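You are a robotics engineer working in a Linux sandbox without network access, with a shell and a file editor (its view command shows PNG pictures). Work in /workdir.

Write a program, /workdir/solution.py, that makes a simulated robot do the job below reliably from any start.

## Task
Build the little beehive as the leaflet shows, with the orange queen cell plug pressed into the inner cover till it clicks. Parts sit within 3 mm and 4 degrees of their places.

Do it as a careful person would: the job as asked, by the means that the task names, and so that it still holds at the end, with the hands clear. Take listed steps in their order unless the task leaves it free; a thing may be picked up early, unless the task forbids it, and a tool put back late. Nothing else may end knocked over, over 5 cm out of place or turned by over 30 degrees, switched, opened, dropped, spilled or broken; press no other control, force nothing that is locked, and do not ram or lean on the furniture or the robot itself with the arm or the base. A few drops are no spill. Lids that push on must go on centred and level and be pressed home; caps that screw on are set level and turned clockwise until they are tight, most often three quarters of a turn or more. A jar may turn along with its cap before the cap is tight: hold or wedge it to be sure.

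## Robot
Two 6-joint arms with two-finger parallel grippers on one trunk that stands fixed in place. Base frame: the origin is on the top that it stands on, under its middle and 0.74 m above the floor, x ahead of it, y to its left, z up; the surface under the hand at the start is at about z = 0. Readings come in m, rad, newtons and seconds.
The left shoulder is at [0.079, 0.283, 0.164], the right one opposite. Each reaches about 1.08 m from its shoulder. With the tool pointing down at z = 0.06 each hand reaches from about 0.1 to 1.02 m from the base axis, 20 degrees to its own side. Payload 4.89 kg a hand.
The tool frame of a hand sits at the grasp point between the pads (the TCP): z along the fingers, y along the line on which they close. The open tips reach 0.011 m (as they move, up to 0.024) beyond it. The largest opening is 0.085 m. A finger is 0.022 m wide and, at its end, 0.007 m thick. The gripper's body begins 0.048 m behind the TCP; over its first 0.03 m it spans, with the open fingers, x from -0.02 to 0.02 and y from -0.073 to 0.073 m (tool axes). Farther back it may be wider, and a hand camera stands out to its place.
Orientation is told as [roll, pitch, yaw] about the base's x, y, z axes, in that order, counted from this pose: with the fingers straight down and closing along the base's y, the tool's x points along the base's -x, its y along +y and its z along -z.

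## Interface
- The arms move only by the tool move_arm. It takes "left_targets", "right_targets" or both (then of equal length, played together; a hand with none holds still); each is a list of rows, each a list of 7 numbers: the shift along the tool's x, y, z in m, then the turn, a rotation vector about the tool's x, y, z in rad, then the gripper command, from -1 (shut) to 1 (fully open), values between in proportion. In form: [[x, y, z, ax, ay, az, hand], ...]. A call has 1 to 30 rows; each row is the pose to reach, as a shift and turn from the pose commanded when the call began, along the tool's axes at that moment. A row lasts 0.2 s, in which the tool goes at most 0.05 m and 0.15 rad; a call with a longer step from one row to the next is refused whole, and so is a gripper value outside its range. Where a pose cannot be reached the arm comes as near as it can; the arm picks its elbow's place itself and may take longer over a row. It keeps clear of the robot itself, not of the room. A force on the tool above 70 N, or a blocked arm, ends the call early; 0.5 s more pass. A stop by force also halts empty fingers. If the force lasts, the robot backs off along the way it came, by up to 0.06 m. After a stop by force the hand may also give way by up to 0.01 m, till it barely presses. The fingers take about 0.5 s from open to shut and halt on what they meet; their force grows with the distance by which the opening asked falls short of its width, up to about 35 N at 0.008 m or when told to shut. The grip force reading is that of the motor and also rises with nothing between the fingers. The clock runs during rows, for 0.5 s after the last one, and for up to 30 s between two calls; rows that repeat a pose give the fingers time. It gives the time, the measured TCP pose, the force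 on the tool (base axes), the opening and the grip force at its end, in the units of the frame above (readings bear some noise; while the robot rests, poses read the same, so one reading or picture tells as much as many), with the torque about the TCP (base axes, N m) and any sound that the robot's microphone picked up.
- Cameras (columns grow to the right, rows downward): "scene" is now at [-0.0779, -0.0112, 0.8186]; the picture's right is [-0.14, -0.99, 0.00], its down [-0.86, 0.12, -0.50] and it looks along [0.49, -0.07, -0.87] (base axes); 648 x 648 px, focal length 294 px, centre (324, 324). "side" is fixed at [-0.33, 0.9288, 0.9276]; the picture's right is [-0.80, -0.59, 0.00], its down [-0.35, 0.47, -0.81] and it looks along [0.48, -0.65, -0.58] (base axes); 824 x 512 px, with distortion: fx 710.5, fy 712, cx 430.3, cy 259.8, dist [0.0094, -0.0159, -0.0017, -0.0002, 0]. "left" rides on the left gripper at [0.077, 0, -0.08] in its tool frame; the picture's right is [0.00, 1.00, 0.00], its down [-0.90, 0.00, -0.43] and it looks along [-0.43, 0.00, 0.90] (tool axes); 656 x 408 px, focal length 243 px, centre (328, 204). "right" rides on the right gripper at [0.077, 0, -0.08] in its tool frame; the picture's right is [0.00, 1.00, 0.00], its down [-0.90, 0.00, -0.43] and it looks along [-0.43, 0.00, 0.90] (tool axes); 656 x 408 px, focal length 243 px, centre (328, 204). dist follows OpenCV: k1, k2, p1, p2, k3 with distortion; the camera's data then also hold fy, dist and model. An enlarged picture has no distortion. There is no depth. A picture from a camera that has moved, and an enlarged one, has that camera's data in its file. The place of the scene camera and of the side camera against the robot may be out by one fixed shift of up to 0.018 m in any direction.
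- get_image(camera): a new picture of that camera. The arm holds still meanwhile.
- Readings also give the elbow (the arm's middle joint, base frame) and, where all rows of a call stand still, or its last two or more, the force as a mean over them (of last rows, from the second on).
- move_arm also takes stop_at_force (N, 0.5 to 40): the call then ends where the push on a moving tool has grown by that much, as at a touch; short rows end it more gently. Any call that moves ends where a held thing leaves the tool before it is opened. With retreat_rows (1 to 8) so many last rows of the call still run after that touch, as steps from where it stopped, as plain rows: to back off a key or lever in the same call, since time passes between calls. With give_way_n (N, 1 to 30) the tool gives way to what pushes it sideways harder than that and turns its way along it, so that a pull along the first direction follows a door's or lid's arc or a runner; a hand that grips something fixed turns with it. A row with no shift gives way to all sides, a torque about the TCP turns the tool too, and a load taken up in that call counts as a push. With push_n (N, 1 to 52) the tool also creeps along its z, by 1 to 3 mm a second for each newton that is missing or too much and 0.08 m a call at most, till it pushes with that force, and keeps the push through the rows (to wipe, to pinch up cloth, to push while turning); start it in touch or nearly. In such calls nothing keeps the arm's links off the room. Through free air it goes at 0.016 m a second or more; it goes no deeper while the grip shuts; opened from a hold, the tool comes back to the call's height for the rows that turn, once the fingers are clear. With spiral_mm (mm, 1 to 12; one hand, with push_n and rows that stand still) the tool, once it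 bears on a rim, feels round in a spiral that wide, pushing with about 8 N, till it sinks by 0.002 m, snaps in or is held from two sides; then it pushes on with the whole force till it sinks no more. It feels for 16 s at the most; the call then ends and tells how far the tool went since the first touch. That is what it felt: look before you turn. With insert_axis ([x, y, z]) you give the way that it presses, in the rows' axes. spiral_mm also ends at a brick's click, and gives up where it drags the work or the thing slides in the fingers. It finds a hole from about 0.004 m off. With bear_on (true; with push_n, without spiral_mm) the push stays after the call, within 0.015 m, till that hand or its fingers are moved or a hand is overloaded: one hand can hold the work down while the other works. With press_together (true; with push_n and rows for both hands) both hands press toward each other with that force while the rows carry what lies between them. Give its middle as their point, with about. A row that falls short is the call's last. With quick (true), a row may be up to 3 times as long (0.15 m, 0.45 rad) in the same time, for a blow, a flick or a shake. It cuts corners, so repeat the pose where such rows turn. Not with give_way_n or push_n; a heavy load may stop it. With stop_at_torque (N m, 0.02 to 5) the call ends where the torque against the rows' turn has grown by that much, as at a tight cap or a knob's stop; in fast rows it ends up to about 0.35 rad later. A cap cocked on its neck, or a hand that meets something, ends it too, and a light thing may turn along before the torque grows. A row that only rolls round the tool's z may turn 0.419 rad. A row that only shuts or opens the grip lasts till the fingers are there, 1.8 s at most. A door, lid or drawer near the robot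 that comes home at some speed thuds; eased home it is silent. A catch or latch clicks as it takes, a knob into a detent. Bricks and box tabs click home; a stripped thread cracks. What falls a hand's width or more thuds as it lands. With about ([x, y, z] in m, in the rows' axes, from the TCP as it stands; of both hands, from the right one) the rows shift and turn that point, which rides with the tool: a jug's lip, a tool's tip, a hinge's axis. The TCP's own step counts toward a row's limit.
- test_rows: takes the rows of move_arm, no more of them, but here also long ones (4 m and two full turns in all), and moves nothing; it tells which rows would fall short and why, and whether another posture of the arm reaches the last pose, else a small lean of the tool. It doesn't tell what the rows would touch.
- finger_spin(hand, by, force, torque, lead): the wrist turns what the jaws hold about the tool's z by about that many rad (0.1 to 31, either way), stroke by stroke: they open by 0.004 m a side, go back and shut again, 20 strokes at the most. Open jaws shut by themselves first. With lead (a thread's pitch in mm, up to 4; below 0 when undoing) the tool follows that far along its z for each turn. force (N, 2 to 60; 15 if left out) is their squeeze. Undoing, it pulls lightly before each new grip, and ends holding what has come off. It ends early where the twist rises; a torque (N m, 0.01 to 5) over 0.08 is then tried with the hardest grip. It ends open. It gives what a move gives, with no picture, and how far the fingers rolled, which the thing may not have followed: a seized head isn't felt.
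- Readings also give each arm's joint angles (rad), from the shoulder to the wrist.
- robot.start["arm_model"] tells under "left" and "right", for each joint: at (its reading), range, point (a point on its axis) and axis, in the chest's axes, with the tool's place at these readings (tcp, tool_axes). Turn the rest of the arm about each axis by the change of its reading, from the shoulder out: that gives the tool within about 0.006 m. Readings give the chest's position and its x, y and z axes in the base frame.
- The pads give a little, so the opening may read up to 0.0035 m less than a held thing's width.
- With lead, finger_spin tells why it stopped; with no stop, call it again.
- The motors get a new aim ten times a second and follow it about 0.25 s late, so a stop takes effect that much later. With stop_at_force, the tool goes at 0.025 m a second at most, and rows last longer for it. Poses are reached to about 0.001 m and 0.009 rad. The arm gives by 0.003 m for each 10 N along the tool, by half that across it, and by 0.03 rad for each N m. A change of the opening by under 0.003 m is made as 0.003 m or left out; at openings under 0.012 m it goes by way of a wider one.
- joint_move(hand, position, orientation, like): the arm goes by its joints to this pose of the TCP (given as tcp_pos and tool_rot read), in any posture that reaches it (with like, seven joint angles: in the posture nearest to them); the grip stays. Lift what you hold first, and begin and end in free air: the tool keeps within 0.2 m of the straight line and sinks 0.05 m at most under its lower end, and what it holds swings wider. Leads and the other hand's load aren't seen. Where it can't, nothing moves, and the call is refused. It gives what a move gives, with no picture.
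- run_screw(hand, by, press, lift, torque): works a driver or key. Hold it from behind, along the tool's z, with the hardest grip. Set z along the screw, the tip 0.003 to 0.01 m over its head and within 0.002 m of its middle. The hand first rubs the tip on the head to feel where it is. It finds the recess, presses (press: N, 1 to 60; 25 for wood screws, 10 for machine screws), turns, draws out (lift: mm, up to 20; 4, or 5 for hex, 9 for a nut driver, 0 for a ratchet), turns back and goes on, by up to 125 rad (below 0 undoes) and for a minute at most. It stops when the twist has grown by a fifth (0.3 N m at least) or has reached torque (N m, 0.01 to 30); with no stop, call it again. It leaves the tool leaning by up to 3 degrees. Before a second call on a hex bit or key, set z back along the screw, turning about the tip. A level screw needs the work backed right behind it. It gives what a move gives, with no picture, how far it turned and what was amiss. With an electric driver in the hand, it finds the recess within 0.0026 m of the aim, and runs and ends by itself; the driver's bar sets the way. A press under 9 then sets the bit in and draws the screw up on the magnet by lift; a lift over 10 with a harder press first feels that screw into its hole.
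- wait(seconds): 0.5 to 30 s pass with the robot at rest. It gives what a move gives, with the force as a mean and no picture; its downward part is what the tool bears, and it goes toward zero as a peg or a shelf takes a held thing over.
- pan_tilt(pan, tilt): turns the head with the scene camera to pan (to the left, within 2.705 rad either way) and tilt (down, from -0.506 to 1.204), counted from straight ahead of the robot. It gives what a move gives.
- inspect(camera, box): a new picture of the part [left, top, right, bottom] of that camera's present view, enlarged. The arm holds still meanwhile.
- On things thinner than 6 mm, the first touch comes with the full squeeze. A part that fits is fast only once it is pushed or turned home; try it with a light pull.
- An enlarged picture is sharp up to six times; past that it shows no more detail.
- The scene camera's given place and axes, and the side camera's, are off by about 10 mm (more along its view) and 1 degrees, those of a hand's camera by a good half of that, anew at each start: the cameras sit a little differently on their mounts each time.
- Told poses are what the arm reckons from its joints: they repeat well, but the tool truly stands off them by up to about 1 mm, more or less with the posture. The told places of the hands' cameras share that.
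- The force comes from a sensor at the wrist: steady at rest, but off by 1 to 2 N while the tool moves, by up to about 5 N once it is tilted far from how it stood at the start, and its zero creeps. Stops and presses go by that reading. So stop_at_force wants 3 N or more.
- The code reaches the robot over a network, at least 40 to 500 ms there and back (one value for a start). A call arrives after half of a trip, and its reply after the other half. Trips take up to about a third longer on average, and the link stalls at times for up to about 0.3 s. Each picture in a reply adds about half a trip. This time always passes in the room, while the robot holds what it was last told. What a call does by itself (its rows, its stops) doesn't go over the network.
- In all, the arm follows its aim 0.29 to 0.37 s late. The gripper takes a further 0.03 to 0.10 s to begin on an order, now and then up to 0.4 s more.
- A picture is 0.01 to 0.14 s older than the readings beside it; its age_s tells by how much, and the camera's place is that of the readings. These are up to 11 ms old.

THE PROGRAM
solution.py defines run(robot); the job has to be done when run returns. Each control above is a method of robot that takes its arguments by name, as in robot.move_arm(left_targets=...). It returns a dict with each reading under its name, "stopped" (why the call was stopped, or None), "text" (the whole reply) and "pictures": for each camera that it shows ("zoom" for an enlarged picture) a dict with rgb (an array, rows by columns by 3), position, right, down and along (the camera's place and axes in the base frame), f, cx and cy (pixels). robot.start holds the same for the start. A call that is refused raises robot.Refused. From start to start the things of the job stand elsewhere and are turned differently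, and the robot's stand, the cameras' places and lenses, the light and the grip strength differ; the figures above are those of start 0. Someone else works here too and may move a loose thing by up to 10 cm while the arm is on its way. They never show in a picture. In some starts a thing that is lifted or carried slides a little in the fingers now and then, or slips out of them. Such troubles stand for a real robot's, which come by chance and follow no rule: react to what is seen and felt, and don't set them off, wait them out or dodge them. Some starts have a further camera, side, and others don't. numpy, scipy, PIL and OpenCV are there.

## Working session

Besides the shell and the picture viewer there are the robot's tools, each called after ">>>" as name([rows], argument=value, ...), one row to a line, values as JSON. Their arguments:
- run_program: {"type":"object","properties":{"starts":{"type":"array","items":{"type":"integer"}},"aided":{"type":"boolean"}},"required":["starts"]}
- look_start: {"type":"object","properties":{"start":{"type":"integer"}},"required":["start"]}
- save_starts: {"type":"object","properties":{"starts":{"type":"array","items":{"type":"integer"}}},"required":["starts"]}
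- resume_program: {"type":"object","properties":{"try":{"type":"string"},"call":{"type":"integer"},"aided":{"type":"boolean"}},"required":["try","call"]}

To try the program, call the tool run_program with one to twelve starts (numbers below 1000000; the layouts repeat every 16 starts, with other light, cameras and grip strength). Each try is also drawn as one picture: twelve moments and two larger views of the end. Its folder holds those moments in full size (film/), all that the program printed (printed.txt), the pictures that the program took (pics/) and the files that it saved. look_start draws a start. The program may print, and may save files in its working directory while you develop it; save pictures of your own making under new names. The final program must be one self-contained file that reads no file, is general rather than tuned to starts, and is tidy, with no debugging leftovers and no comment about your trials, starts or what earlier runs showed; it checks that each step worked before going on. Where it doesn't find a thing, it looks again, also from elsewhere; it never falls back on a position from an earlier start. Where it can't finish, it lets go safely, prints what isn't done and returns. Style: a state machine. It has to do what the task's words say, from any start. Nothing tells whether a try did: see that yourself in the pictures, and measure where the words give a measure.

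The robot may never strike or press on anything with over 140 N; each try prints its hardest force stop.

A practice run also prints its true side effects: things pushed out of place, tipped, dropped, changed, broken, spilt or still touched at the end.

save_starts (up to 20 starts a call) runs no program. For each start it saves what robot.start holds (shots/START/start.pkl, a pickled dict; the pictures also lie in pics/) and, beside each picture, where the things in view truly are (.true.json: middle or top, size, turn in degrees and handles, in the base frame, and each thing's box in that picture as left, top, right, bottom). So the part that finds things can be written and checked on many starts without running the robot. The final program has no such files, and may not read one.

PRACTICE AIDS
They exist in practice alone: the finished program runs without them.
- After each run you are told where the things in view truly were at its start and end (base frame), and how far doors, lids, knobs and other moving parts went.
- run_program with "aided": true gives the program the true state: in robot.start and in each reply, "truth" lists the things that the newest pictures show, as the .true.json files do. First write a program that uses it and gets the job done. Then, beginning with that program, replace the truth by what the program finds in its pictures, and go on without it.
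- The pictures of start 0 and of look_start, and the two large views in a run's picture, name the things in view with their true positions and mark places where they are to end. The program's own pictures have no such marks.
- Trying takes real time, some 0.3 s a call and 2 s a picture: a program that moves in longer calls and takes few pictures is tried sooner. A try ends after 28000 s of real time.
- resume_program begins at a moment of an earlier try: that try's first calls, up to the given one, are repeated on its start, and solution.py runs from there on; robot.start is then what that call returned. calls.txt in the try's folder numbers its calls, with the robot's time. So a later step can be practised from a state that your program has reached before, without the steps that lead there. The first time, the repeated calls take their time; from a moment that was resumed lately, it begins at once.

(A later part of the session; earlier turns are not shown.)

View /workdir/runs/002_start0/pics/001_zoom.png

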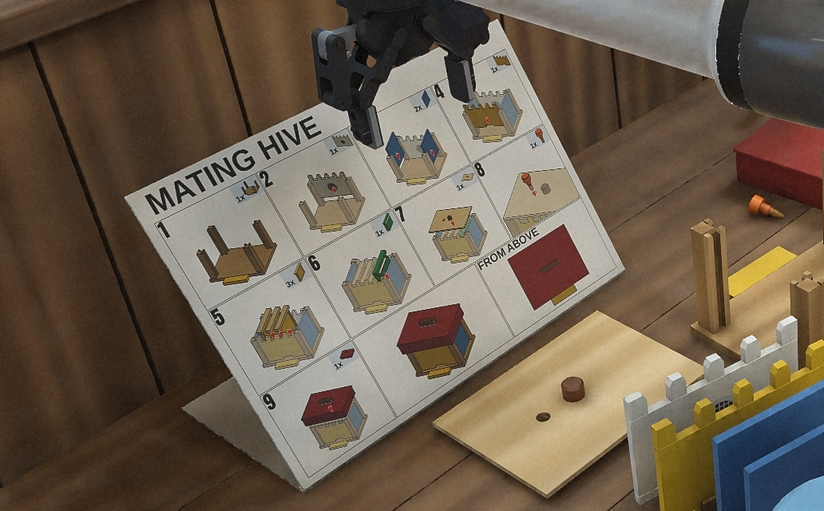

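View /workdir/runs/002_start0/pics/002_zoom.png

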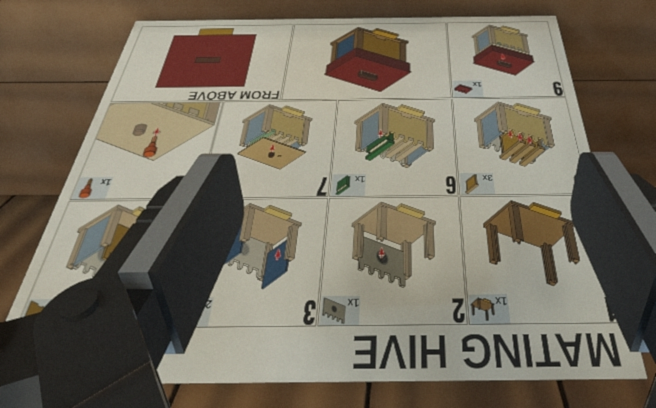

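View /workdir/runs/002_start0/pics/004_zoom.png

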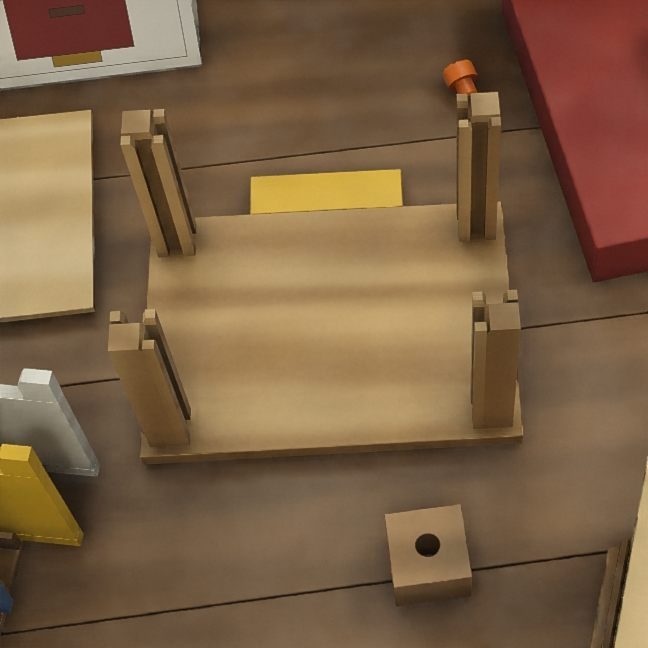

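View /workdir/runs/002_start0/pics/005_zoom.png

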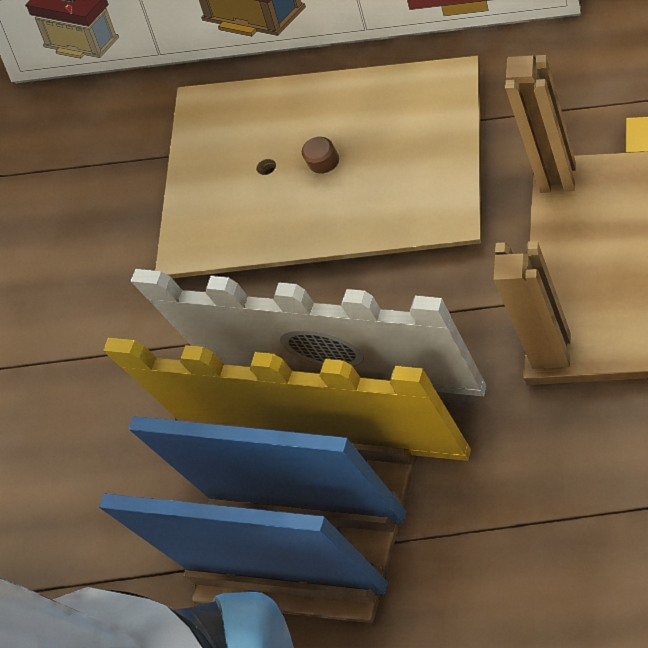

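View /workdir/runs/002_start0/pics/006_zoom.png

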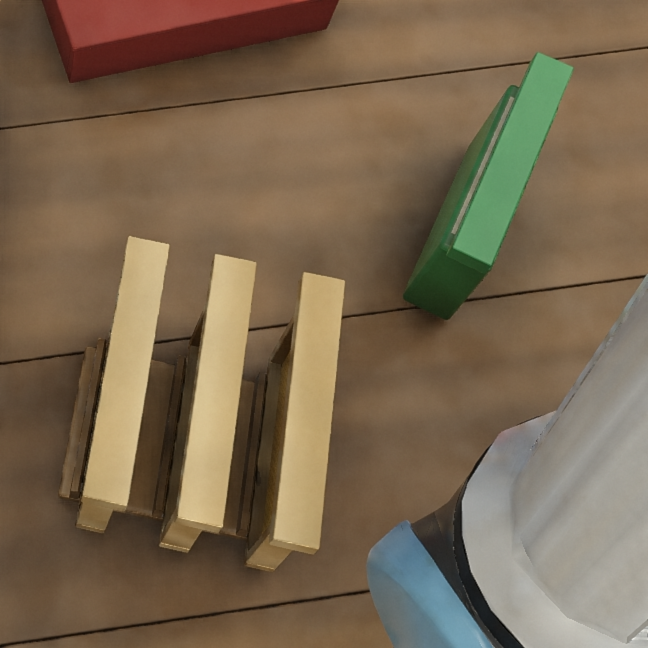

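View /workdir/runs/002_start0/film.png

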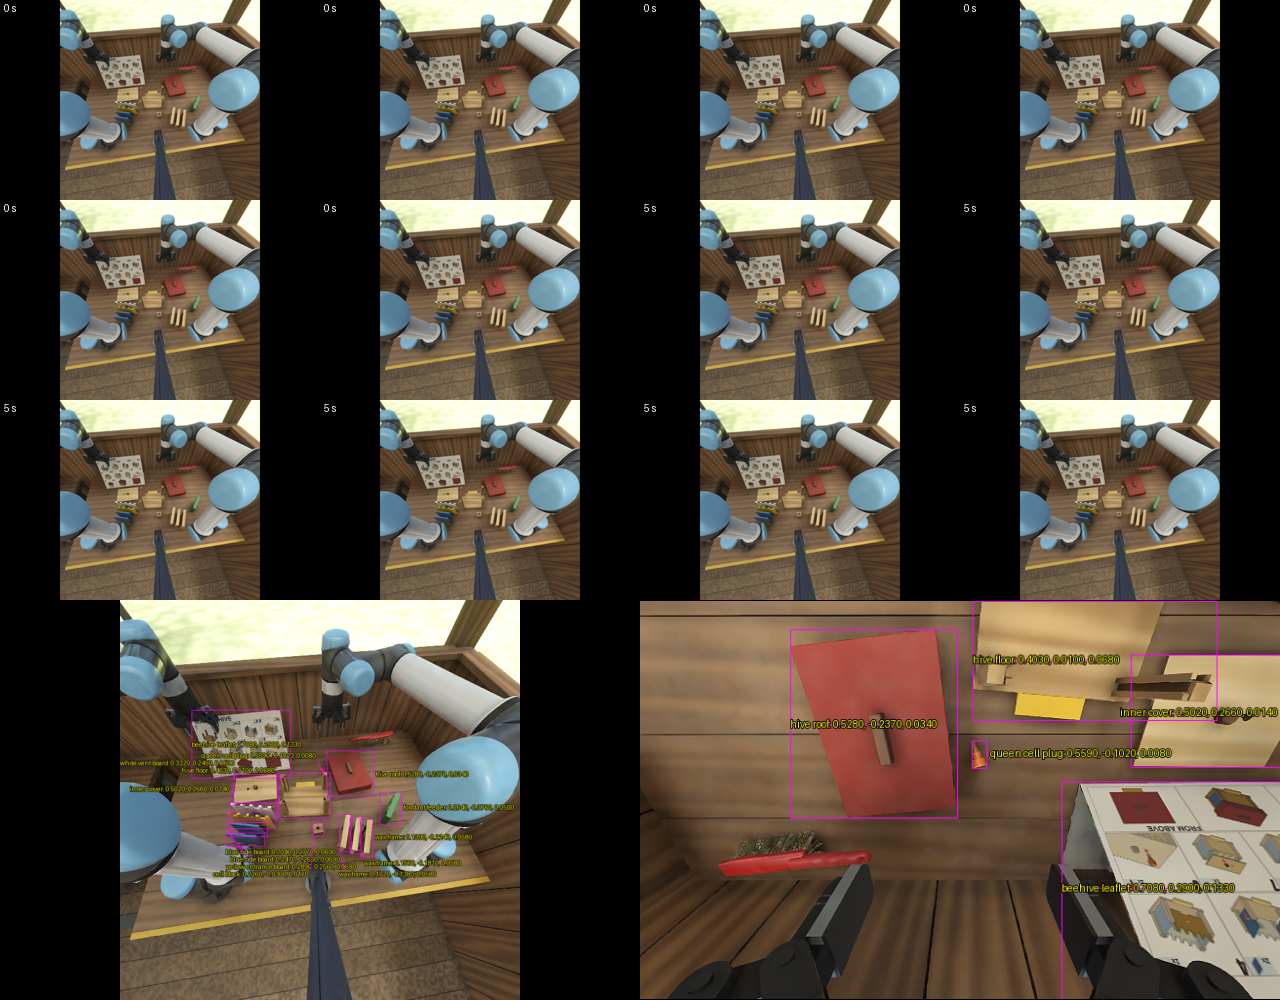

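```bash
cd /workdir; cat shots/0/pics/000_scene.true.json | head -c 1500; echo; cat > show.py <<'EOF'
import pickle,json,glob,numpy as np
from PIL import Image
for s in range(16):
    d=pickle.load(open(f'shots/{s}/start.pkl','rb'))
    T={}
    for f in glob.glob(f'shots/{s}/pics/*.true.json'):
        j=json.load(open(f))
        if isinstance(j,dict): j=j.get('things',j)
        for t in j: T[(t['name'],tuple(t['centre']))]=t
    print(s,list(d['pictures']),d['left_tcp_pos'],d['right_tcp_pos'],d['head pan, tilt'],d['chest position'],d['pictures']['scene']['position'],d['pictures']['scene']['f'],d['pictures']['left']['f'])
    for k in sorted(T):
        t=T[k]; print('   ',t['name'],t['centre'],t['size'],t['yaw'],t['tilt'])
EOF
python3 show.py | head -330
```

```text
{"time_s": 0.0, "things": [{"name": "hive floor", "centre": [0.403, 0.01, 0.068], "size": [0.23, 0.2, 0.136], "yaw": 85.0, "tilt": 0, "foot_top_z": [0.0, 0.136], "box": [257, 279, 340, 353]}, {"name": "blue side board", "centre": [0.204, 0.277, 0.069], "size": [0.119, 0.008, 0.122], "yaw": -104.0, "tilt": 0, "foot_top_z": [0.008, 0.13], "box": [171, 377, 234, 398]}, {"name": "blue side board", "centre": [0.247, 0.266, 0.069], "size": [0.119, 0.008, 0.122], "yaw": -104.0, "tilt": 0, "foot_top_z": [0.008, 0.13], "box": [178, 360, 238, 383]}, {"name": "yellow entrance board", "centre": [0.289, 0.256, 0.069], "size": [0.18, 0.008, 0.122], "yaw": -104.0, "tilt": 0, "foot_top_z": [0.008, 0.13], "box": [172, 343, 252, 370]}, {"name": "white vent board", "centre": [0.332, 0.245, 0.069], "size": [0.18, 0.008, 0.122], "yaw": -104.0, "tilt": 0, "foot_top_z": [0.008, 0.13], "box": [178, 328, 255, 356]}, {"name": "wax frame", "centre": [0.172, -0.138, 0.058], "size": [0.022, 0.142, 0.1], "yaw": -111.0, "tilt": 0, "foot_top_z":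 [0.008, 0.108], "box": [355, 347, 374, 407]}, {"name": "wax frame", "centre": [0.156, -0.181, 0.058], "size": [0.022, 0.142, 0.1], "yaw": -111.0, "tilt": 0, "foot_top_z": [0.008, 0.108], "box": [372, 351, 391, 411]}, {"name": "wax frame", "centre": [0.139, -0.224, 0.058], "size": [0.022, 0.142, 0.1], "yaw": -111.0, "tilt": 0, "foot_top_z": [0.008, 0.108], "box": [389, 355, 409, 415]}, {"name": "fondant feeder", "centre": [0.264, -0.376, 0.05], "size": [0.03, 0.142, 
0 ['scene', 'right', 'left', 'side'] [0.5381, 0.3516, 0.3579] [0.5455, -0.1296, 0.3148] [-0.136, 1.051] [-0.0001, 0.0002, 0.1642] [-0.0779 -0.0112  0.8186] 293.7 243.4
    beehive leaflet [0.708, 0.29, 0.133] [0.42, 0.193, 0.265] -89.0 0
    blue side board [0.204, 0.277, 0.069] [0.119, 0.008, 0.122] -104.0 0
    blue side board [0.247, 0.266, 0.069] [0.119, 0.008, 0.122] -104.0 0
    cell block [0.226, -0.03, 0.017] [0.044, 0.044, 0.034] -90.0 0
    fondant feeder [0.264, -0.376, 0.05] [0.03, 0.142, 0.1] -128.0 0
    hive floor [0.403, 0.01, 0.068] [0.23, 0.2, 0.136] 85.0 0
    hive roof [0.528, -0.237, 0.034] [0.242, 0.182, 0.068] -174.0 0
    inner cover [0.502, 0.266, 0.014] [0.218, 0.158, 0.028] -91.0 0
    queen cell plug [0.559, -0.102, 0.008] [0.022, 0.022, 0.042] -126.0 76
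    wax frame [0.139, -0.224, 0.058] [0.022, 0.142, 0.1] -111.0 0
    wax frame [0.156, -0.181, 0.058] [0.022, 0.142, 0.1] -111.0 0
    wax frame [0.172, -0.138, 0.058] [0.022, 0.142, 0.1] -111.0 0
    white vent board [0.332, 0.245, 0.069] [0.18, 0.008, 0.122] -104.0 0
    yellow entrance board [0.289, 0.256, 0.069] [0.18, 0.008, 0.122] -104.0 0
1 ['scene', 'right', 'left', 'side'] [0.4371, 0.5651, 0.3141] [0.3842, 0.0588, 0.3626] [0.272, 1.079] [-0.0002, 0.0, 0.1639] [-0.0827  0.0216  0.8164] 336.5 243.4
    beehive leaflet [0.707, 0.495, 0.133] [0.42, 0.193, 0.265] -85.0 0
    blue side board [0.233, 0.495, 0.069] [0.119, 0.008, 0.122] -100.0 0
    blue side board [0.276, 0.487, 0.069] [0.119, 0.008, 0.122] -100.0 0
    board rack [0.298, 0.483, 0.013] [0.11, 0.172, 0.026] -100.0 0
    cell block [0.226, 0.17, 0.017] [0.044, 0.044, 0.034] -90.0 0
    fondant feeder [0.395, -0.224, 0.05] [0.03, 0.142, 0.1] 29.0 0
    frame rack [0.183, -0.023, 0.011] [0.132, 0.09, 0.022] -82.0 0
    hive floor [0.418, 0.192, 0.068] [0.23, 0.2, 0.136] -106.0 0
    hive roof [0.567, -0.122, 0.034] [0.242, 0.182, 0.068] 84.0 0
    inner cover [0.495, 0.456, 0.014] [0.218, 0.158, 0.028] -89.0 0
    queen cell plug [0.111, 0.175, 0.008] [0.022, 0.022, 0.042] -99.0 75
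    wax frame [0.176, 0.022, 0.058] [0.022, 0.142, 0.1] -82.0 0
    wax frame [0.183, -0.023, 0.058] [0.022, 0.142, 0.1] -82.0 0
    wax frame [0.189, -0.069, 0.058] [0.022, 0.142, 0.1] -82.0 0
    white vent board [0.362, 0.471, 0.069] [0.18, 0.008, 0.122] -100.0 0
    yellow entrance board [0.319, 0.479, 0.069] [0.18, 0.008, 0.122] -100.0 0
2 ['scene', 'right', 'left', 'side'] [0.5146, 0.3944, 0.2595] [0.5471, -0.1245, 0.3584] [-0.122, 1.038] [-0.0, -0.0001, 0.1639] [-0.0766 -0.0102  0.8197] 274.1 243.4
    beehive leaflet [0.701, 0.299, 0.133] [0.42, 0.193, 0.265] -90.0 0
    blue side board [0.213, 0.293, 0.069] [0.119, 0.008, 0.122] -92.0 0
    blue side board [0.257, 0.291, 0.069] [0.119, 0.008, 0.122] -92.0 0
    board rack [0.279, 0.29, 0.013] [0.11, 0.172, 0.026] -92.0 0
    fondant feeder [0.197, -0.42, 0.05] [0.03, 0.142, 0.1] 167.0 0
    hive floor [0.389, 0.011, 0.068] [0.23, 0.2, 0.136] -84.0 0
    hive roof [0.536, -0.285, 0.034] [0.242, 0.182, 0.068] -109.0 0
    inner cover [0.494, 0.328, 0.014] [0.218, 0.158, 0.028] -97.0 0
    queen cell plug [0.223, 0.108, 0.008] [0.022, 0.022, 0.042] 127.0 76
    wax frame [0.203, -0.29, 0.058] [0.022, 0.142, 0.1] -96.0 0
    wax frame [0.208, -0.244, 0.058] [0.022, 0.142, 0.1] -96.0 0
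    wax frame [0.214, -0.199, 0.058] [0.022, 0.142, 0.1] -96.0 0
    white vent board [0.345, 0.287, 0.069] [0.18, 0.008, 0.122] -92.0 0
    yellow entrance board [0.301, 0.289, 0.069] [0.18, 0.008, 0.122] -92.0 0
3 ['scene', 'right', 'left', 'side'] [0.455, 0.3284, 0.2726] [0.5331, -0.1742, 0.2632] [0.037, 1.121] [0.0001, -0.0002, 0.1639] [-0.0839  0.0027  0.8131] 302.8 243.4
    beehive leaflet [0.702, 0.285, 0.133] [0.42, 0.193, 0.265] -89.0 0
    blue side board [0.175, 0.299, 0.069] [0.119, 0.008, 0.122] -108.0 0
    blue side board [0.216, 0.286, 0.069] [0.119, 0.008, 0.122] -108.0 0
    board rack [0.237, 0.279, 0.013] [0.11, 0.172, 0.026] -108.0 0
    fondant feeder [0.401, -0.334, 0.05] [0.03, 0.142, 0.1] 20.0 0
    frame rack [0.223, -0.245, 0.011] [0.132, 0.09, 0.022] -110.0 0
    hand brush [0.74, -0.42, 0.039] [0.284, 0.036, 0.078] -82.0 0
    hive floor [0.425, -0.006, 0.068] [0.23, 0.2, 0.136] -90.0 0
    hive roof [0.586, -0.287, 0.034] [0.242, 0.182, 0.068] -89.0 0
    inner cover [0.464, 0.293, 0.014] [0.218, 0.158, 0.028] 73.0 0
    queen cell plug [0.251, 0.038, 0.008] [0.022, 0.022, 0.042] -68.0 75
    wax frame [0.207, -0.288, 0.058] [0.022, 0.142, 0.1] -110.0 0
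    wax frame [0.223, -0.245, 0.058] [0.022, 0.142, 0.1] -110.0 0
    wax frame [0.239, -0.201, 0.058] [0.022, 0.142, 0.1] -110.0 0
    white vent board [0.3, 0.258, 0.069] [0.18, 0.008, 0.122] -108.0 0
    yellow entrance board [0.258, 0.272, 0.069] [0.18, 0.008, 0.122] -108.0 0
4 ['scene', 'right', 'left', 'side'] [0.2965, 0.2509, 0.2393] [0.6533, -0.2816, 0.2722] [-0.07, 1.047] [-0.0, -0.0001, 0.164] [-0.077  -0.0058  0.8189] 275.5 243.4
    beehive leaflet [0.71, 0.346, 0.133] [0.42, 0.193, 0.265] -94.0 0
    blue side board [0.148, 0.231, 0.069] [0.119, 0.008, 0.122] -75.0 8
    blue side board [0.19, 0.243, 0.069] [0.119, 0.008, 0.122] -75.0 8
    board rack [0.204, 0.246, 0.013] [0.11, 0.172, 0.026] -75.0 0
    cell block [0.226, -0.03, 0.017] [0.044, 0.044, 0.034] -90.0 0
    fondant feeder [0.285, -0.445, 0.05] [0.03, 0.142, 0.1] -167.0 0
    hand brush [0.74, -0.42, 0.039] [0.284, 0.036, 0.078] -82.0 0
    hive floor [0.406, 0.01, 0.068] [0.23, 0.2, 0.136] -85.0 0
    hive roof [0.569, -0.273, 0.034] [0.242, 0.182, 0.068] -101.0 0
    inner cover [0.412, 0.324, 0.014] [0.218, 0.158, 0.028] -82.0 0
    queen cell plug [0.189, 0.083, 0.008] [0.022, 0.022, 0.042] -149.0 75
    wax frame [0.276, -0.251, 0.058] [0.022, 0.142, 0.1] -113.0 0
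    wax frame [0.294, -0.209, 0.058] [0.022, 0.142, 0.1] -113.0 0
    wax frame [0.311, -0.166, 0.058] [0.022, 0.142, 0.1] -113.0 0
    white vent board [0.267, 0.265, 0.069] [0.18, 0.008, 0.122] -75.0 0
    yellow entrance board [0.226, 0.253, 0.069] [0.18, 0.008, 0.122] -75.0 0
5 ['scene', 'right', 'left', 'side'] [0.4879, 0.2767, 0.3488] [0.5751, -0.1495, 0.3299] [-0.051, 1.042] [0.0, -0.0001, 0.164] [-0.0765 -0.0042  0.8194] 336.3 243.4
    beehive leaflet [0.706, 0.251, 0.133] [0.42, 0.193, 0.265] -91.0 0
    blue side board [0.167, 0.237, 0.069] [0.119, 0.008, 0.122] -67.0 8
    blue side board [0.2, 0.251, 0.069] [0.119, 0.008, 0.122] -67.0 0
    board rack [0.221, 0.26, 0.013] [0.11, 0.172, 0.026] -67.0 0
    fondant feeder [0.349, -0.402, 0.05] [0.03, 0.142, 0.1] -64.0 0
    hand brush [0.74, -0.42, 0.039] [0.284, 0.036, 0.078] -82.0 0
    hive floor [0.401, 0.017, 0.068] [0.23, 0.2, 0.136] 97.0 0
    hive roof [0.554, -0.281, 0.034] [0.242, 0.182, 0.068] -79.0 0
    inner cover [0.455, 0.283, 0.014] [0.218, 0.158, 0.028] -103.0 0
    queen cell plug [0.117, 0.059, 0.008] [0.022, 0.022, 0.042] 30.0 75
    wax frame [0.213, -0.191, 0.058] [0.022, 0.142, 0.1] -86.0 0
    wax frame [0.216, -0.237, 0.058] [0.022, 0.142, 0.1] -86.0 0
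    wax frame [0.219, -0.283, 0.058] [0.022, 0.142, 0.1] -86.0 0
    white vent board [0.281, 0.286, 0.069] [0.18, 0.008, 0.122] -67.0 0
    yellow entrance board [0.241, 0.268, 0.069] [0.18, 0.008, 0.122] -67.0 0
6 ['scene', 'right', 'left', 'side'] [0.5078, 0.2409, 0.3099] [0.6718, -0.3276, 0.2802] [-0.264, 1.047] [-0.0002, 0.0002, 0.1641] [-0.0796 -0.0218  0.8189] 283.2 243.4
    beehive leaflet [0.703, 0.175, 0.133] [0.42, 0.193, 0.265] -91.0 0
    blue side board [0.203, 0.199, 0.069] [0.119, 0.008, 0.122] -92.0 0
    blue side board [0.247, 0.197, 0.069] [0.119, 0.008, 0.122] -92.0 0
    board rack [0.269, 0.196, 0.013] [0.11, 0.172, 0.026] -92.0 0
    fondant feeder [0.314, -0.519, 0.05] [0.03, 0.142, 0.1] 61.0 0
    hand brush [0.74, -0.52, 0.039] [0.284, 0.036, 0.078] -82.0 0
    hive floor [0.444, -0.094, 0.068] [0.23, 0.2, 0.136] 115.0 0
    hive roof [0.553, -0.491, 0.034] [0.242, 0.182, 0.068] -97.0 0
    inner cover [0.487, 0.229, 0.014] [0.218, 0.158, 0.028] -97.0 0
    queen cell plug [0.165, -0.252, 0.008] [0.022, 0.022, 0.042] -110.0 75
    wax frame [0.284, -0.282, 0.058] [0.022, 0.142, 0.1] -84.0 0
    wax frame [0.289, -0.328, 0.058] [0.022, 0.142, 0.1] -84.0 0
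    wax frame [0.294, -0.374, 0.058] [0.022, 0.142, 0.1] -84.0 0
    white vent board [0.335, 0.193, 0.069] [0.18, 0.008, 0.122] -92.0 0
    yellow entrance board [0.291, 0.195, 0.069] [0.18, 0.008, 0.122] -92.0 0
7 ['scene', 'right', 'left', 'side'] [0.5928, 0.1987, 0.2691] [0.4935, -0.2669, 0.3248] [-0.333, 1.047] [0.0001, -0.0001, 0.164] [-0.0814 -0.0271  0.8189] 311.2 243.4
    beehive leaflet [0.693, 0.216, 0.133] [0.42, 0.193, 0.265] -92.0 0
    blue side board [0.193, 0.096, 0.069] [0.119, 0.008, 0.122] -91.0 0
    blue side board [0.237, 0.096, 0.069] [0.119, 0.008, 0.122] -91.0 0
    board rack [0.259, 0.095, 0.013] [0.11, 0.172, 0.026] -91.0 0
    cell block [0.226, -0.13, 0.017] [0.044, 0.044, 0.034] -90.0 0
    fondant feeder [0.178, -0.535, 0.05] [0.03, 0.142, 0.1] -18.0 0
    frame rack [0.287, -0.353, 0.011] [0.132, 0.09, 0.022] -117.0 0
    hive floor [0.438, -0.132, 0.068] [0.23, 0.2, 0.136] -92.0 0
    hive roof [0.49, -0.468, 0.034] [0.242, 0.182, 0.068] 87.0 0
    inner cover [0.468, 0.191, 0.014] [0.218, 0.158, 0.028] -91.0 0
    queen cell plug [0.229, -0.209, 0.008] [0.022, 0.022, 0.042] 157.0 75
    wax frame [0.267, -0.394, 0.058] [0.022, 0.142, 0.1] -117.0 0
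    wax frame [0.287, -0.353, 0.058] [0.022, 0.142, 0.1] -117.0 0
    wax frame [0.308, -0.312, 0.058] [0.022, 0.142, 0.1] -117.0 0
    white vent board [0.325, 0.094, 0.069] [0.18, 0.008, 0.122] -91.0 0
    yellow entrance board [0.281, 0.095, 0.069] [0.18, 0.008, 0.122] -91.0 0
8 ['scene', 'right', 'left', 'side'] [0.5521, 0.0985, 0.2844] [0.5027, -0.4081, 0.3502] [-0.415, 0.997] [-0.0, 0.0001, 0.1638] [-0.0796 -0.0355  0.8233] 280.3 243.4
    beehive leaflet [0.713, 0.114, 0.133] [0.42, 0.193, 0.265] -89.0 0
    blue side board [0.136, 0.041, 0.069] [0.119, 0.008, 0.122] -78.0 0
    blue side board [0.179, 0.05, 0.069] [0.119, 0.008, 0.122] -78.0 0
    board rack [0.201, 0.055, 0.013] [0.11, 0.172, 0.026] -78.0 0
    fondant feeder [0.128, -0.563, 0.05] [0.03, 0.142, 0.1] -106.0 0
    frame rack [0.276, -0.431, 0.011] [0.132, 0.09, 0.022] -111.0 0
    hand brush [0.74, -0.57, 0.039] [0.284, 0.036, 0.078] -82.0 0
    hive floor [0.421, -0.133, 0.068] [0.23, 0.2, 0.136] -91.0 0
    hive roof [0.522, -0.401, 0.034] [0.242, 0.182, 0.068] 8.0 0
    inner cover [0.436, 0.158, 0.014] [0.218, 0.158, 0.028] -93.0 0
    queen cell plug [0.288, -0.294, 0.008] [0.022, 0.022, 0.042] 103.0 75
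    wax frame [0.259, -0.474, 0.058] [0.022, 0.142, 0.1] -111.0 0
    wax frame [0.276, -0.431, 0.058] [0.022, 0.142, 0.1] -111.0 0
    wax frame [0.293, -0.389, 0.058] [0.022, 0.142, 0.1] -111.0 0
    white vent board [0.265, 0.068, 0.069] [0.18, 0.008, 0.122] -78.0 0
    yellow entrance board [0.222, 0.059, 0.069] [0.18, 0.008, 0.122] -78.0 0
9 ['scene', 'right', 'left', 'side'] [0.3856, 0.2766, 0.3094] [0.5465, -0.1284, 0.2821] [-0.131, 1.068] [0.0, 0.0, 0.1639] [-0.0795 -0.0106  0.8172] 264.8 243.4
    beehive leaflet [0.687, 0.3, 0.133] [0.42, 0.193, 0.265] -90.0 0
    blue side board [0.178, 0.187, 0.069] [0.119, 0.008, 0.122] -58.0 0
    blue side board [0.216, 0.21, 0.069] [0.119, 0.008, 0.122] -58.0 0
    board rack [0.234, 0.221, 0.013] [0.11, 0.172, 0.026] -58.0 0
    cell block [0.226, -0.03, 0.017] [0.044, 0.044, 0.034] -90.0 0
    fondant feeder [0.253, -0.416, 0.05] [0.03, 0.142, 0.1] 106.0 0
    hand brush [0.74, -0.42, 0.039] [0.284, 0.036, 0.078] -82.0 0
    hive floor [0.414, -0.035, 0.068] [0.23, 0.2, 0.136] -178.0 0
    hive roof [0.548, -0.346, 0.034] [0.242, 0.182, 0.068] -64.0 0
    inner cover [0.475, 0.313, 0.014] [0.218, 0.158, 0.028] -98.0 0
    queen cell plug [0.136, 0.018, 0.008] [0.022, 0.022, 0.042] -174.0 75
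    wax frame [0.205, -0.17, 0.04] [0.022, 0.142, 0.1] 87.0 96
    wax frame [0.208, -0.145, 0.019] [0.022, 0.142, 0.1] 87.0 99
    wax frame [0.256, -0.245, 0.041] [0.022, 0.142, 0.1] -81.0 58
    white vent board [0.29, 0.256, 0.069] [0.18, 0.008, 0.122] -58.0 0
    yellow entrance board [0.253, 0.233, 0.069] [0.18, 0.008, 0.122] -58.0 0
10 ['scene', 'right', 'left', 'side'] [0.5675, 0.192, 0.3615] [0.5464, -0.3338, 0.3161] [-0.222, 1.086] [0.0001, -0.0, 0.1639] [-0.0824 -0.0175  0.8157] 262.9 243.4
    beehive leaflet [0.717, 0.199, 0.133] [0.42, 0.193, 0.265] -92.0 0
    blue side board [0.122, 0.094, 0.069] [0.119, 0.008, 0.122] -58.0 0
    blue side board [0.16, 0.117, 0.069] [0.119, 0.008, 0.122] -58.0 0
    fondant feeder [0.333, -0.533, 0.05] [0.03, 0.142, 0.1] -42.0 0
    frame rack [0.335, -0.369, 0.011] [0.132, 0.09, 0.022] -92.0 0
    hand brush [0.74, -0.52, 0.039] [0.284, 0.036, 0.078] -82.0 0
    hive floor [0.403, -0.132, 0.068] [0.23, 0.2, 0.136] 173.0 0
    hive roof [0.54, -0.424, 0.034] [0.242, 0.182, 0.068] 87.0 0
    inner cover [0.44, 0.238, 0.014] [0.218, 0.158, 0.028] -122.0 0
    queen cell plug [0.192, -0.192, 0.008] [0.022, 0.022, 0.042] -26.0 75
    wax frame [0.334, -0.415, 0.058] [0.022, 0.142, 0.1] -92.0 0
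    wax frame [0.335, -0.369, 0.058] [0.022, 0.142, 0.1] -92.0 0
    wax frame [0.336, -0.323, 0.058] [0.022, 0.142, 0.1] -92.0 0
    white vent board [0.235, 0.163, 0.069] [0.18, 0.008, 0.122] -58.0 0
    yellow entrance board [0.197, 0.14, 0.069] [0.18, 0.008, 0.122] -58.0 0
11 ['scene', 'right', 'left', 'side'] [0.5562, 0.0697, 0.289] [0.6097, -0.5262, 0.3427] [-0.433, 1.1] [0.0, 0.0, 0.164] [-0.089  -0.0328  0.8147] 289.4 243.4
    beehive leaflet [0.709, -0.053, 0.133] [0.42, 0.193, 0.265] -87.0 0
    blue side board [0.206, 0.097, 0.069] [0.119, 0.008, 0.122] -106.0 0
    blue side board [0.249, 0.085, 0.069] [0.119, 0.008, 0.122] -106.0 0
    board rack [0.27, 0.079, 0.013] [0.11, 0.172, 0.026] -106.0 0
    fondant feeder [0.2, -0.634, 0.05] [0.03, 0.142, 0.1] -101.0 0
    hand brush [0.74, -0.62, 0.039] [0.284, 0.036, 0.078] -82.0 0
    hive floor [0.426, -0.196, 0.068] [0.23, 0.2, 0.136] -78.0 0
    hive roof [0.529, -0.518, 0.034] [0.242, 0.182, 0.068] -118.0 0
    inner cover [0.484, 0.105, 0.014] [0.218, 0.158, 0.028] -99.0 0
    queen cell plug [0.243, -0.321, 0.008] [0.022, 0.022, 0.042] 92.0 75
    wax frame [0.251, -0.507, 0.058] [0.022, 0.142, 0.1] -125.0 0
    wax frame [0.277, -0.47, 0.058] [0.022, 0.142, 0.1] -125.0 0
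    wax frame [0.303, -0.432, 0.058] [0.022, 0.142, 0.1] -125.0 0
    white vent board [0.333, 0.06, 0.069] [0.18, 0.008, 0.122] -106.0 0
    yellow entrance board [0.291, 0.073, 0.069] [0.18, 0.008, 0.122] -106.0 0
12 ['scene', 'right', 'left', 'side'] [0.5508, 0.1068, 0.3188] [0.5694, -0.3529, 0.2641] [-0.34, 1.164] [-0.0001, 0.0001, 0.1638] [-0.0925 -0.024   0.8098] 308.9 243.4
    beehive leaflet [0.648, 0.039, 0.133] [0.42, 0.193, 0.265] -89.0 0
    blue side board [0.146, 0.084, 0.069] [0.119, 0.008, 0.122] -53.0 0
    blue side board [0.181, 0.111, 0.069] [0.119, 0.008, 0.122] -53.0 0
    fondant feeder [0.175, -0.566, 0.05] [0.03, 0.142, 0.1] 115.0 0
    frame rack [0.239, -0.347, 0.011] [0.132, 0.09, 0.022] -96.0 0
    hand brush [0.69, -0.57, 0.039] [0.284, 0.036, 0.078] -82.0 0
    hive floor [0.371, -0.127, 0.068] [0.23, 0.2, 0.136] -81.0 0
    hive roof [0.449, -0.538, 0.034] [0.242, 0.182, 0.068] 177.0 0
    inner cover [0.429, 0.224, 0.014] [0.218, 0.158, 0.028] 93.0 0
    queen cell plug [0.053, -0.199, 0.008] [0.022, 0.022, 0.042] -95.0 75
    wax frame [0.234, -0.392, 0.058] [0.022, 0.142, 0.1] -96.0 0
    wax frame [0.239, -0.347, 0.058] [0.022, 0.142, 0.1] -96.0 0
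    wax frame [0.244, -0.301, 0.058] [0.022, 0.142, 0.1] -96.0 0
    white vent board [0.251, 0.164, 0.069] [0.18, 0.008, 0.122] -53.0 0
    yellow entrance board [0.216, 0.137, 0.069] [0.18, 0.008, 0.122] -53.0 0
13 ['scene', 'right', 'left', 'side'] [0.2895, 0.2592, 0.2393] [0.6535, -0.282, 0.2718] [-0.105, 1.148] [0.0, -0.0001, 0.164] [-0.0871 -0.0077  0.811 ] 314.8 243.4
    beehive leaflet [0.656, 0.279, 0.133] [0.42, 0.193, 0.265] -90.0 0
    blue side board [0.138, 0.259, 0.069] [0.119, 0.008, 0.122] -77.0 8
    blue side board [0.181, 0.269, 0.069] [0.119, 0.008, 0.122] -77.0 9
    board rack [0.194, 0.272, 0.013] [0.11, 0.172, 0.026] -77.0 0
    cell block [0.176, -0.03, 0.017] [0.044, 0.044, 0.034] -90.0 0
    fondant feeder [0.247, -0.437, 0.05] [0.03, 0.142, 0.1] -166.0 0
    hand brush [0.69, -0.42, 0.039] [0.284, 0.036, 0.078] -82.0 0
    hive floor [0.42, 0.015, 0.068] [0.23, 0.2, 0.136] -101.0 0
    hive roof [0.438, -0.272, 0.034] [0.242, 0.182, 0.068] -78.0 0
    inner cover [0.438, 0.288, 0.014] [0.218, 0.158, 0.028] -81.0 0
    queen cell plug [0.15, -0.301, 0.008] [0.022, 0.022, 0.042] -110.0 75
    wax frame [0.201, -0.131, 0.058] [0.022, 0.142, 0.1] -83.0 0
    wax frame [0.206, -0.177, 0.058] [0.022, 0.142, 0.1] -83.0 0
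    wax frame [0.212, -0.223, 0.058] [0.022, 0.142, 0.1] -83.0 0
    white vent board [0.259, 0.287, 0.069] [0.18, 0.008, 0.122] -77.0 0
    yellow entrance board [0.221, 0.279, 0.069] [0.18, 0.008, 0.122] -77.0 5
14 ['scene', 'right', 'left', 'side'] [0.4832, 0.2838, 0.3444] [0.5443, -0.1356, 0.2827] [-0.173, 1.052] [0.0001, -0.0001, 0.164] [-0.0784 -0.0142  0.8185] 278.0 243.4
    beehive leaflet [0.721, 0.271, 0.133] [0.42, 0.193, 0.265] -91.0 0
    blue side board [0.122, 0.156, 0.069] [0.119, 0.008, 0.122] -110.0 0
    blue side board [0.164, 0.141, 0.069] [0.119, 0.008, 0.122] -110.0 0
    cell block [0.226, -0.03, 0.017] [0.044, 0.044, 0.034] -90.0 0
    fondant feeder [0.279, -0.493, 0.05] [0.03, 0.142, 0.1] -12.0 0
    frame rack [0.31, -0.245, 0.011] [0.132, 0.09, 0.022] -106.0 0
    hand brush [0.74, -0.42, 0.039] [0.284, 0.036, 0.078] -82.0 0
    hive floor [0.45, -0.002, 0.068] [0.23, 0.2, 0.136] -162.0 0
    hive roof [0.549, -0.323, 0.034] [0.242, 0.182, 0.068] -109.0 0
    inner cover [0.479, 0.279, 0.014] [0.218, 0.158, 0.028] -86.0 0
    queen cell plug [0.149, -0.2, 0.008] [0.022, 0.022, 0.042] -173.0 76
    wax frame [0.298, -0.289, 0.058] [0.022, 0.142, 0.1] -106.0 0
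    wax frame [0.31, -0.245, 0.058] [0.022, 0.142, 0.1] -106.0 0
    wax frame [0.323, -0.201, 0.058] [0.022, 0.142, 0.1] -106.0 0
    white vent board [0.246, 0.111, 0.069] [0.18, 0.008, 0.122] -110.0 0
    yellow entrance board [0.205, 0.126, 0.069] [0.18, 0.008, 0.122] -110.0 0
15 ['scene', 'right', 'left', 'side'] [0.5128, 0.2274, 0.3332] [0.536, -0.3109, 0.2901] [-0.314, 1.03] [-0.0001, -0.0001, 0.1638] [-0.0793 -0.0262  0.8204] 241.4 243.4
    beehive leaflet [0.725, 0.162, 0.133] [0.42, 0.193, 0.265] -90.0 0
    blue side board [0.187, 0.16, 0.069] [0.119, 0.008, 0.122] -74.0 0
    blue side board [0.229, 0.173, 0.069] [0.119, 0.008, 0.122] -74.0 0
    board rack [0.25, 0.179, 0.013] [0.11, 0.172, 0.026] -74.0 0
    fondant feeder [0.204, -0.57, 0.05] [0.03, 0.142, 0.1] 61.0 0
    frame rack [0.298, -0.36, 0.011] [0.132, 0.09, 0.022] -98.0 0
    hand brush [0.74, -0.52, 0.039] [0.284, 0.036, 0.078] -82.0 0
    hive floor [0.457, -0.106, 0.068] [0.23, 0.2, 0.136] 104.0 0
    hive roof [0.533, -0.494, 0.034] [0.242, 0.182, 0.068] -176.0 0
    inner cover [0.485, 0.247, 0.014] [0.218, 0.158, 0.028] 96.0 0
    queen cell plug [0.119, -0.201, 0.008] [0.022, 0.022, 0.042] -101.0 75
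    wax frame [0.292, -0.405, 0.058] [0.022, 0.142, 0.1] -98.0 0
    wax frame [0.298, -0.36, 0.058] [0.022, 0.142, 0.1] -98.0 0
    wax frame [0.305, -0.314, 0.058] [0.022, 0.142, 0.1] -98.0 0
    white vent board [0.314, 0.198, 0.069] [0.18, 0.008, 0.122] -74.0 0
    yellow entrance board [0.272, 0.185, 0.069] [0.18, 0.008, 0.122] -74.0 0
```

```bash
cd /workdir; mkdir -p tmp; cat > mos.py <<'EOF'
import pickle,numpy as np,cv2
for g in range(4):
    ims=[]
    for s in range(g*4,g*4+4):
        d=pickle.load(open(f'shots/{s}/start.pkl','rb'))
        im=d['pictures']['scene']['rgb'][130:490,80:570]
        im=cv2.resize(im,None,fx=1.6,fy=1.6,interpolation=cv2.INTER_CUBIC)
        cv2.putText(im,str(s),(10,30),0,1,(255,0,0),2)
        ims.append(im)
    m=np.vstack([np.hstack(ims[:2]),np.hstack(ims[2:])])
    cv2.imwrite(f'tmp/mos{g}.png',m[:,:,::-1])
EOF
python3 mos.py
```

```text
(no output)
```

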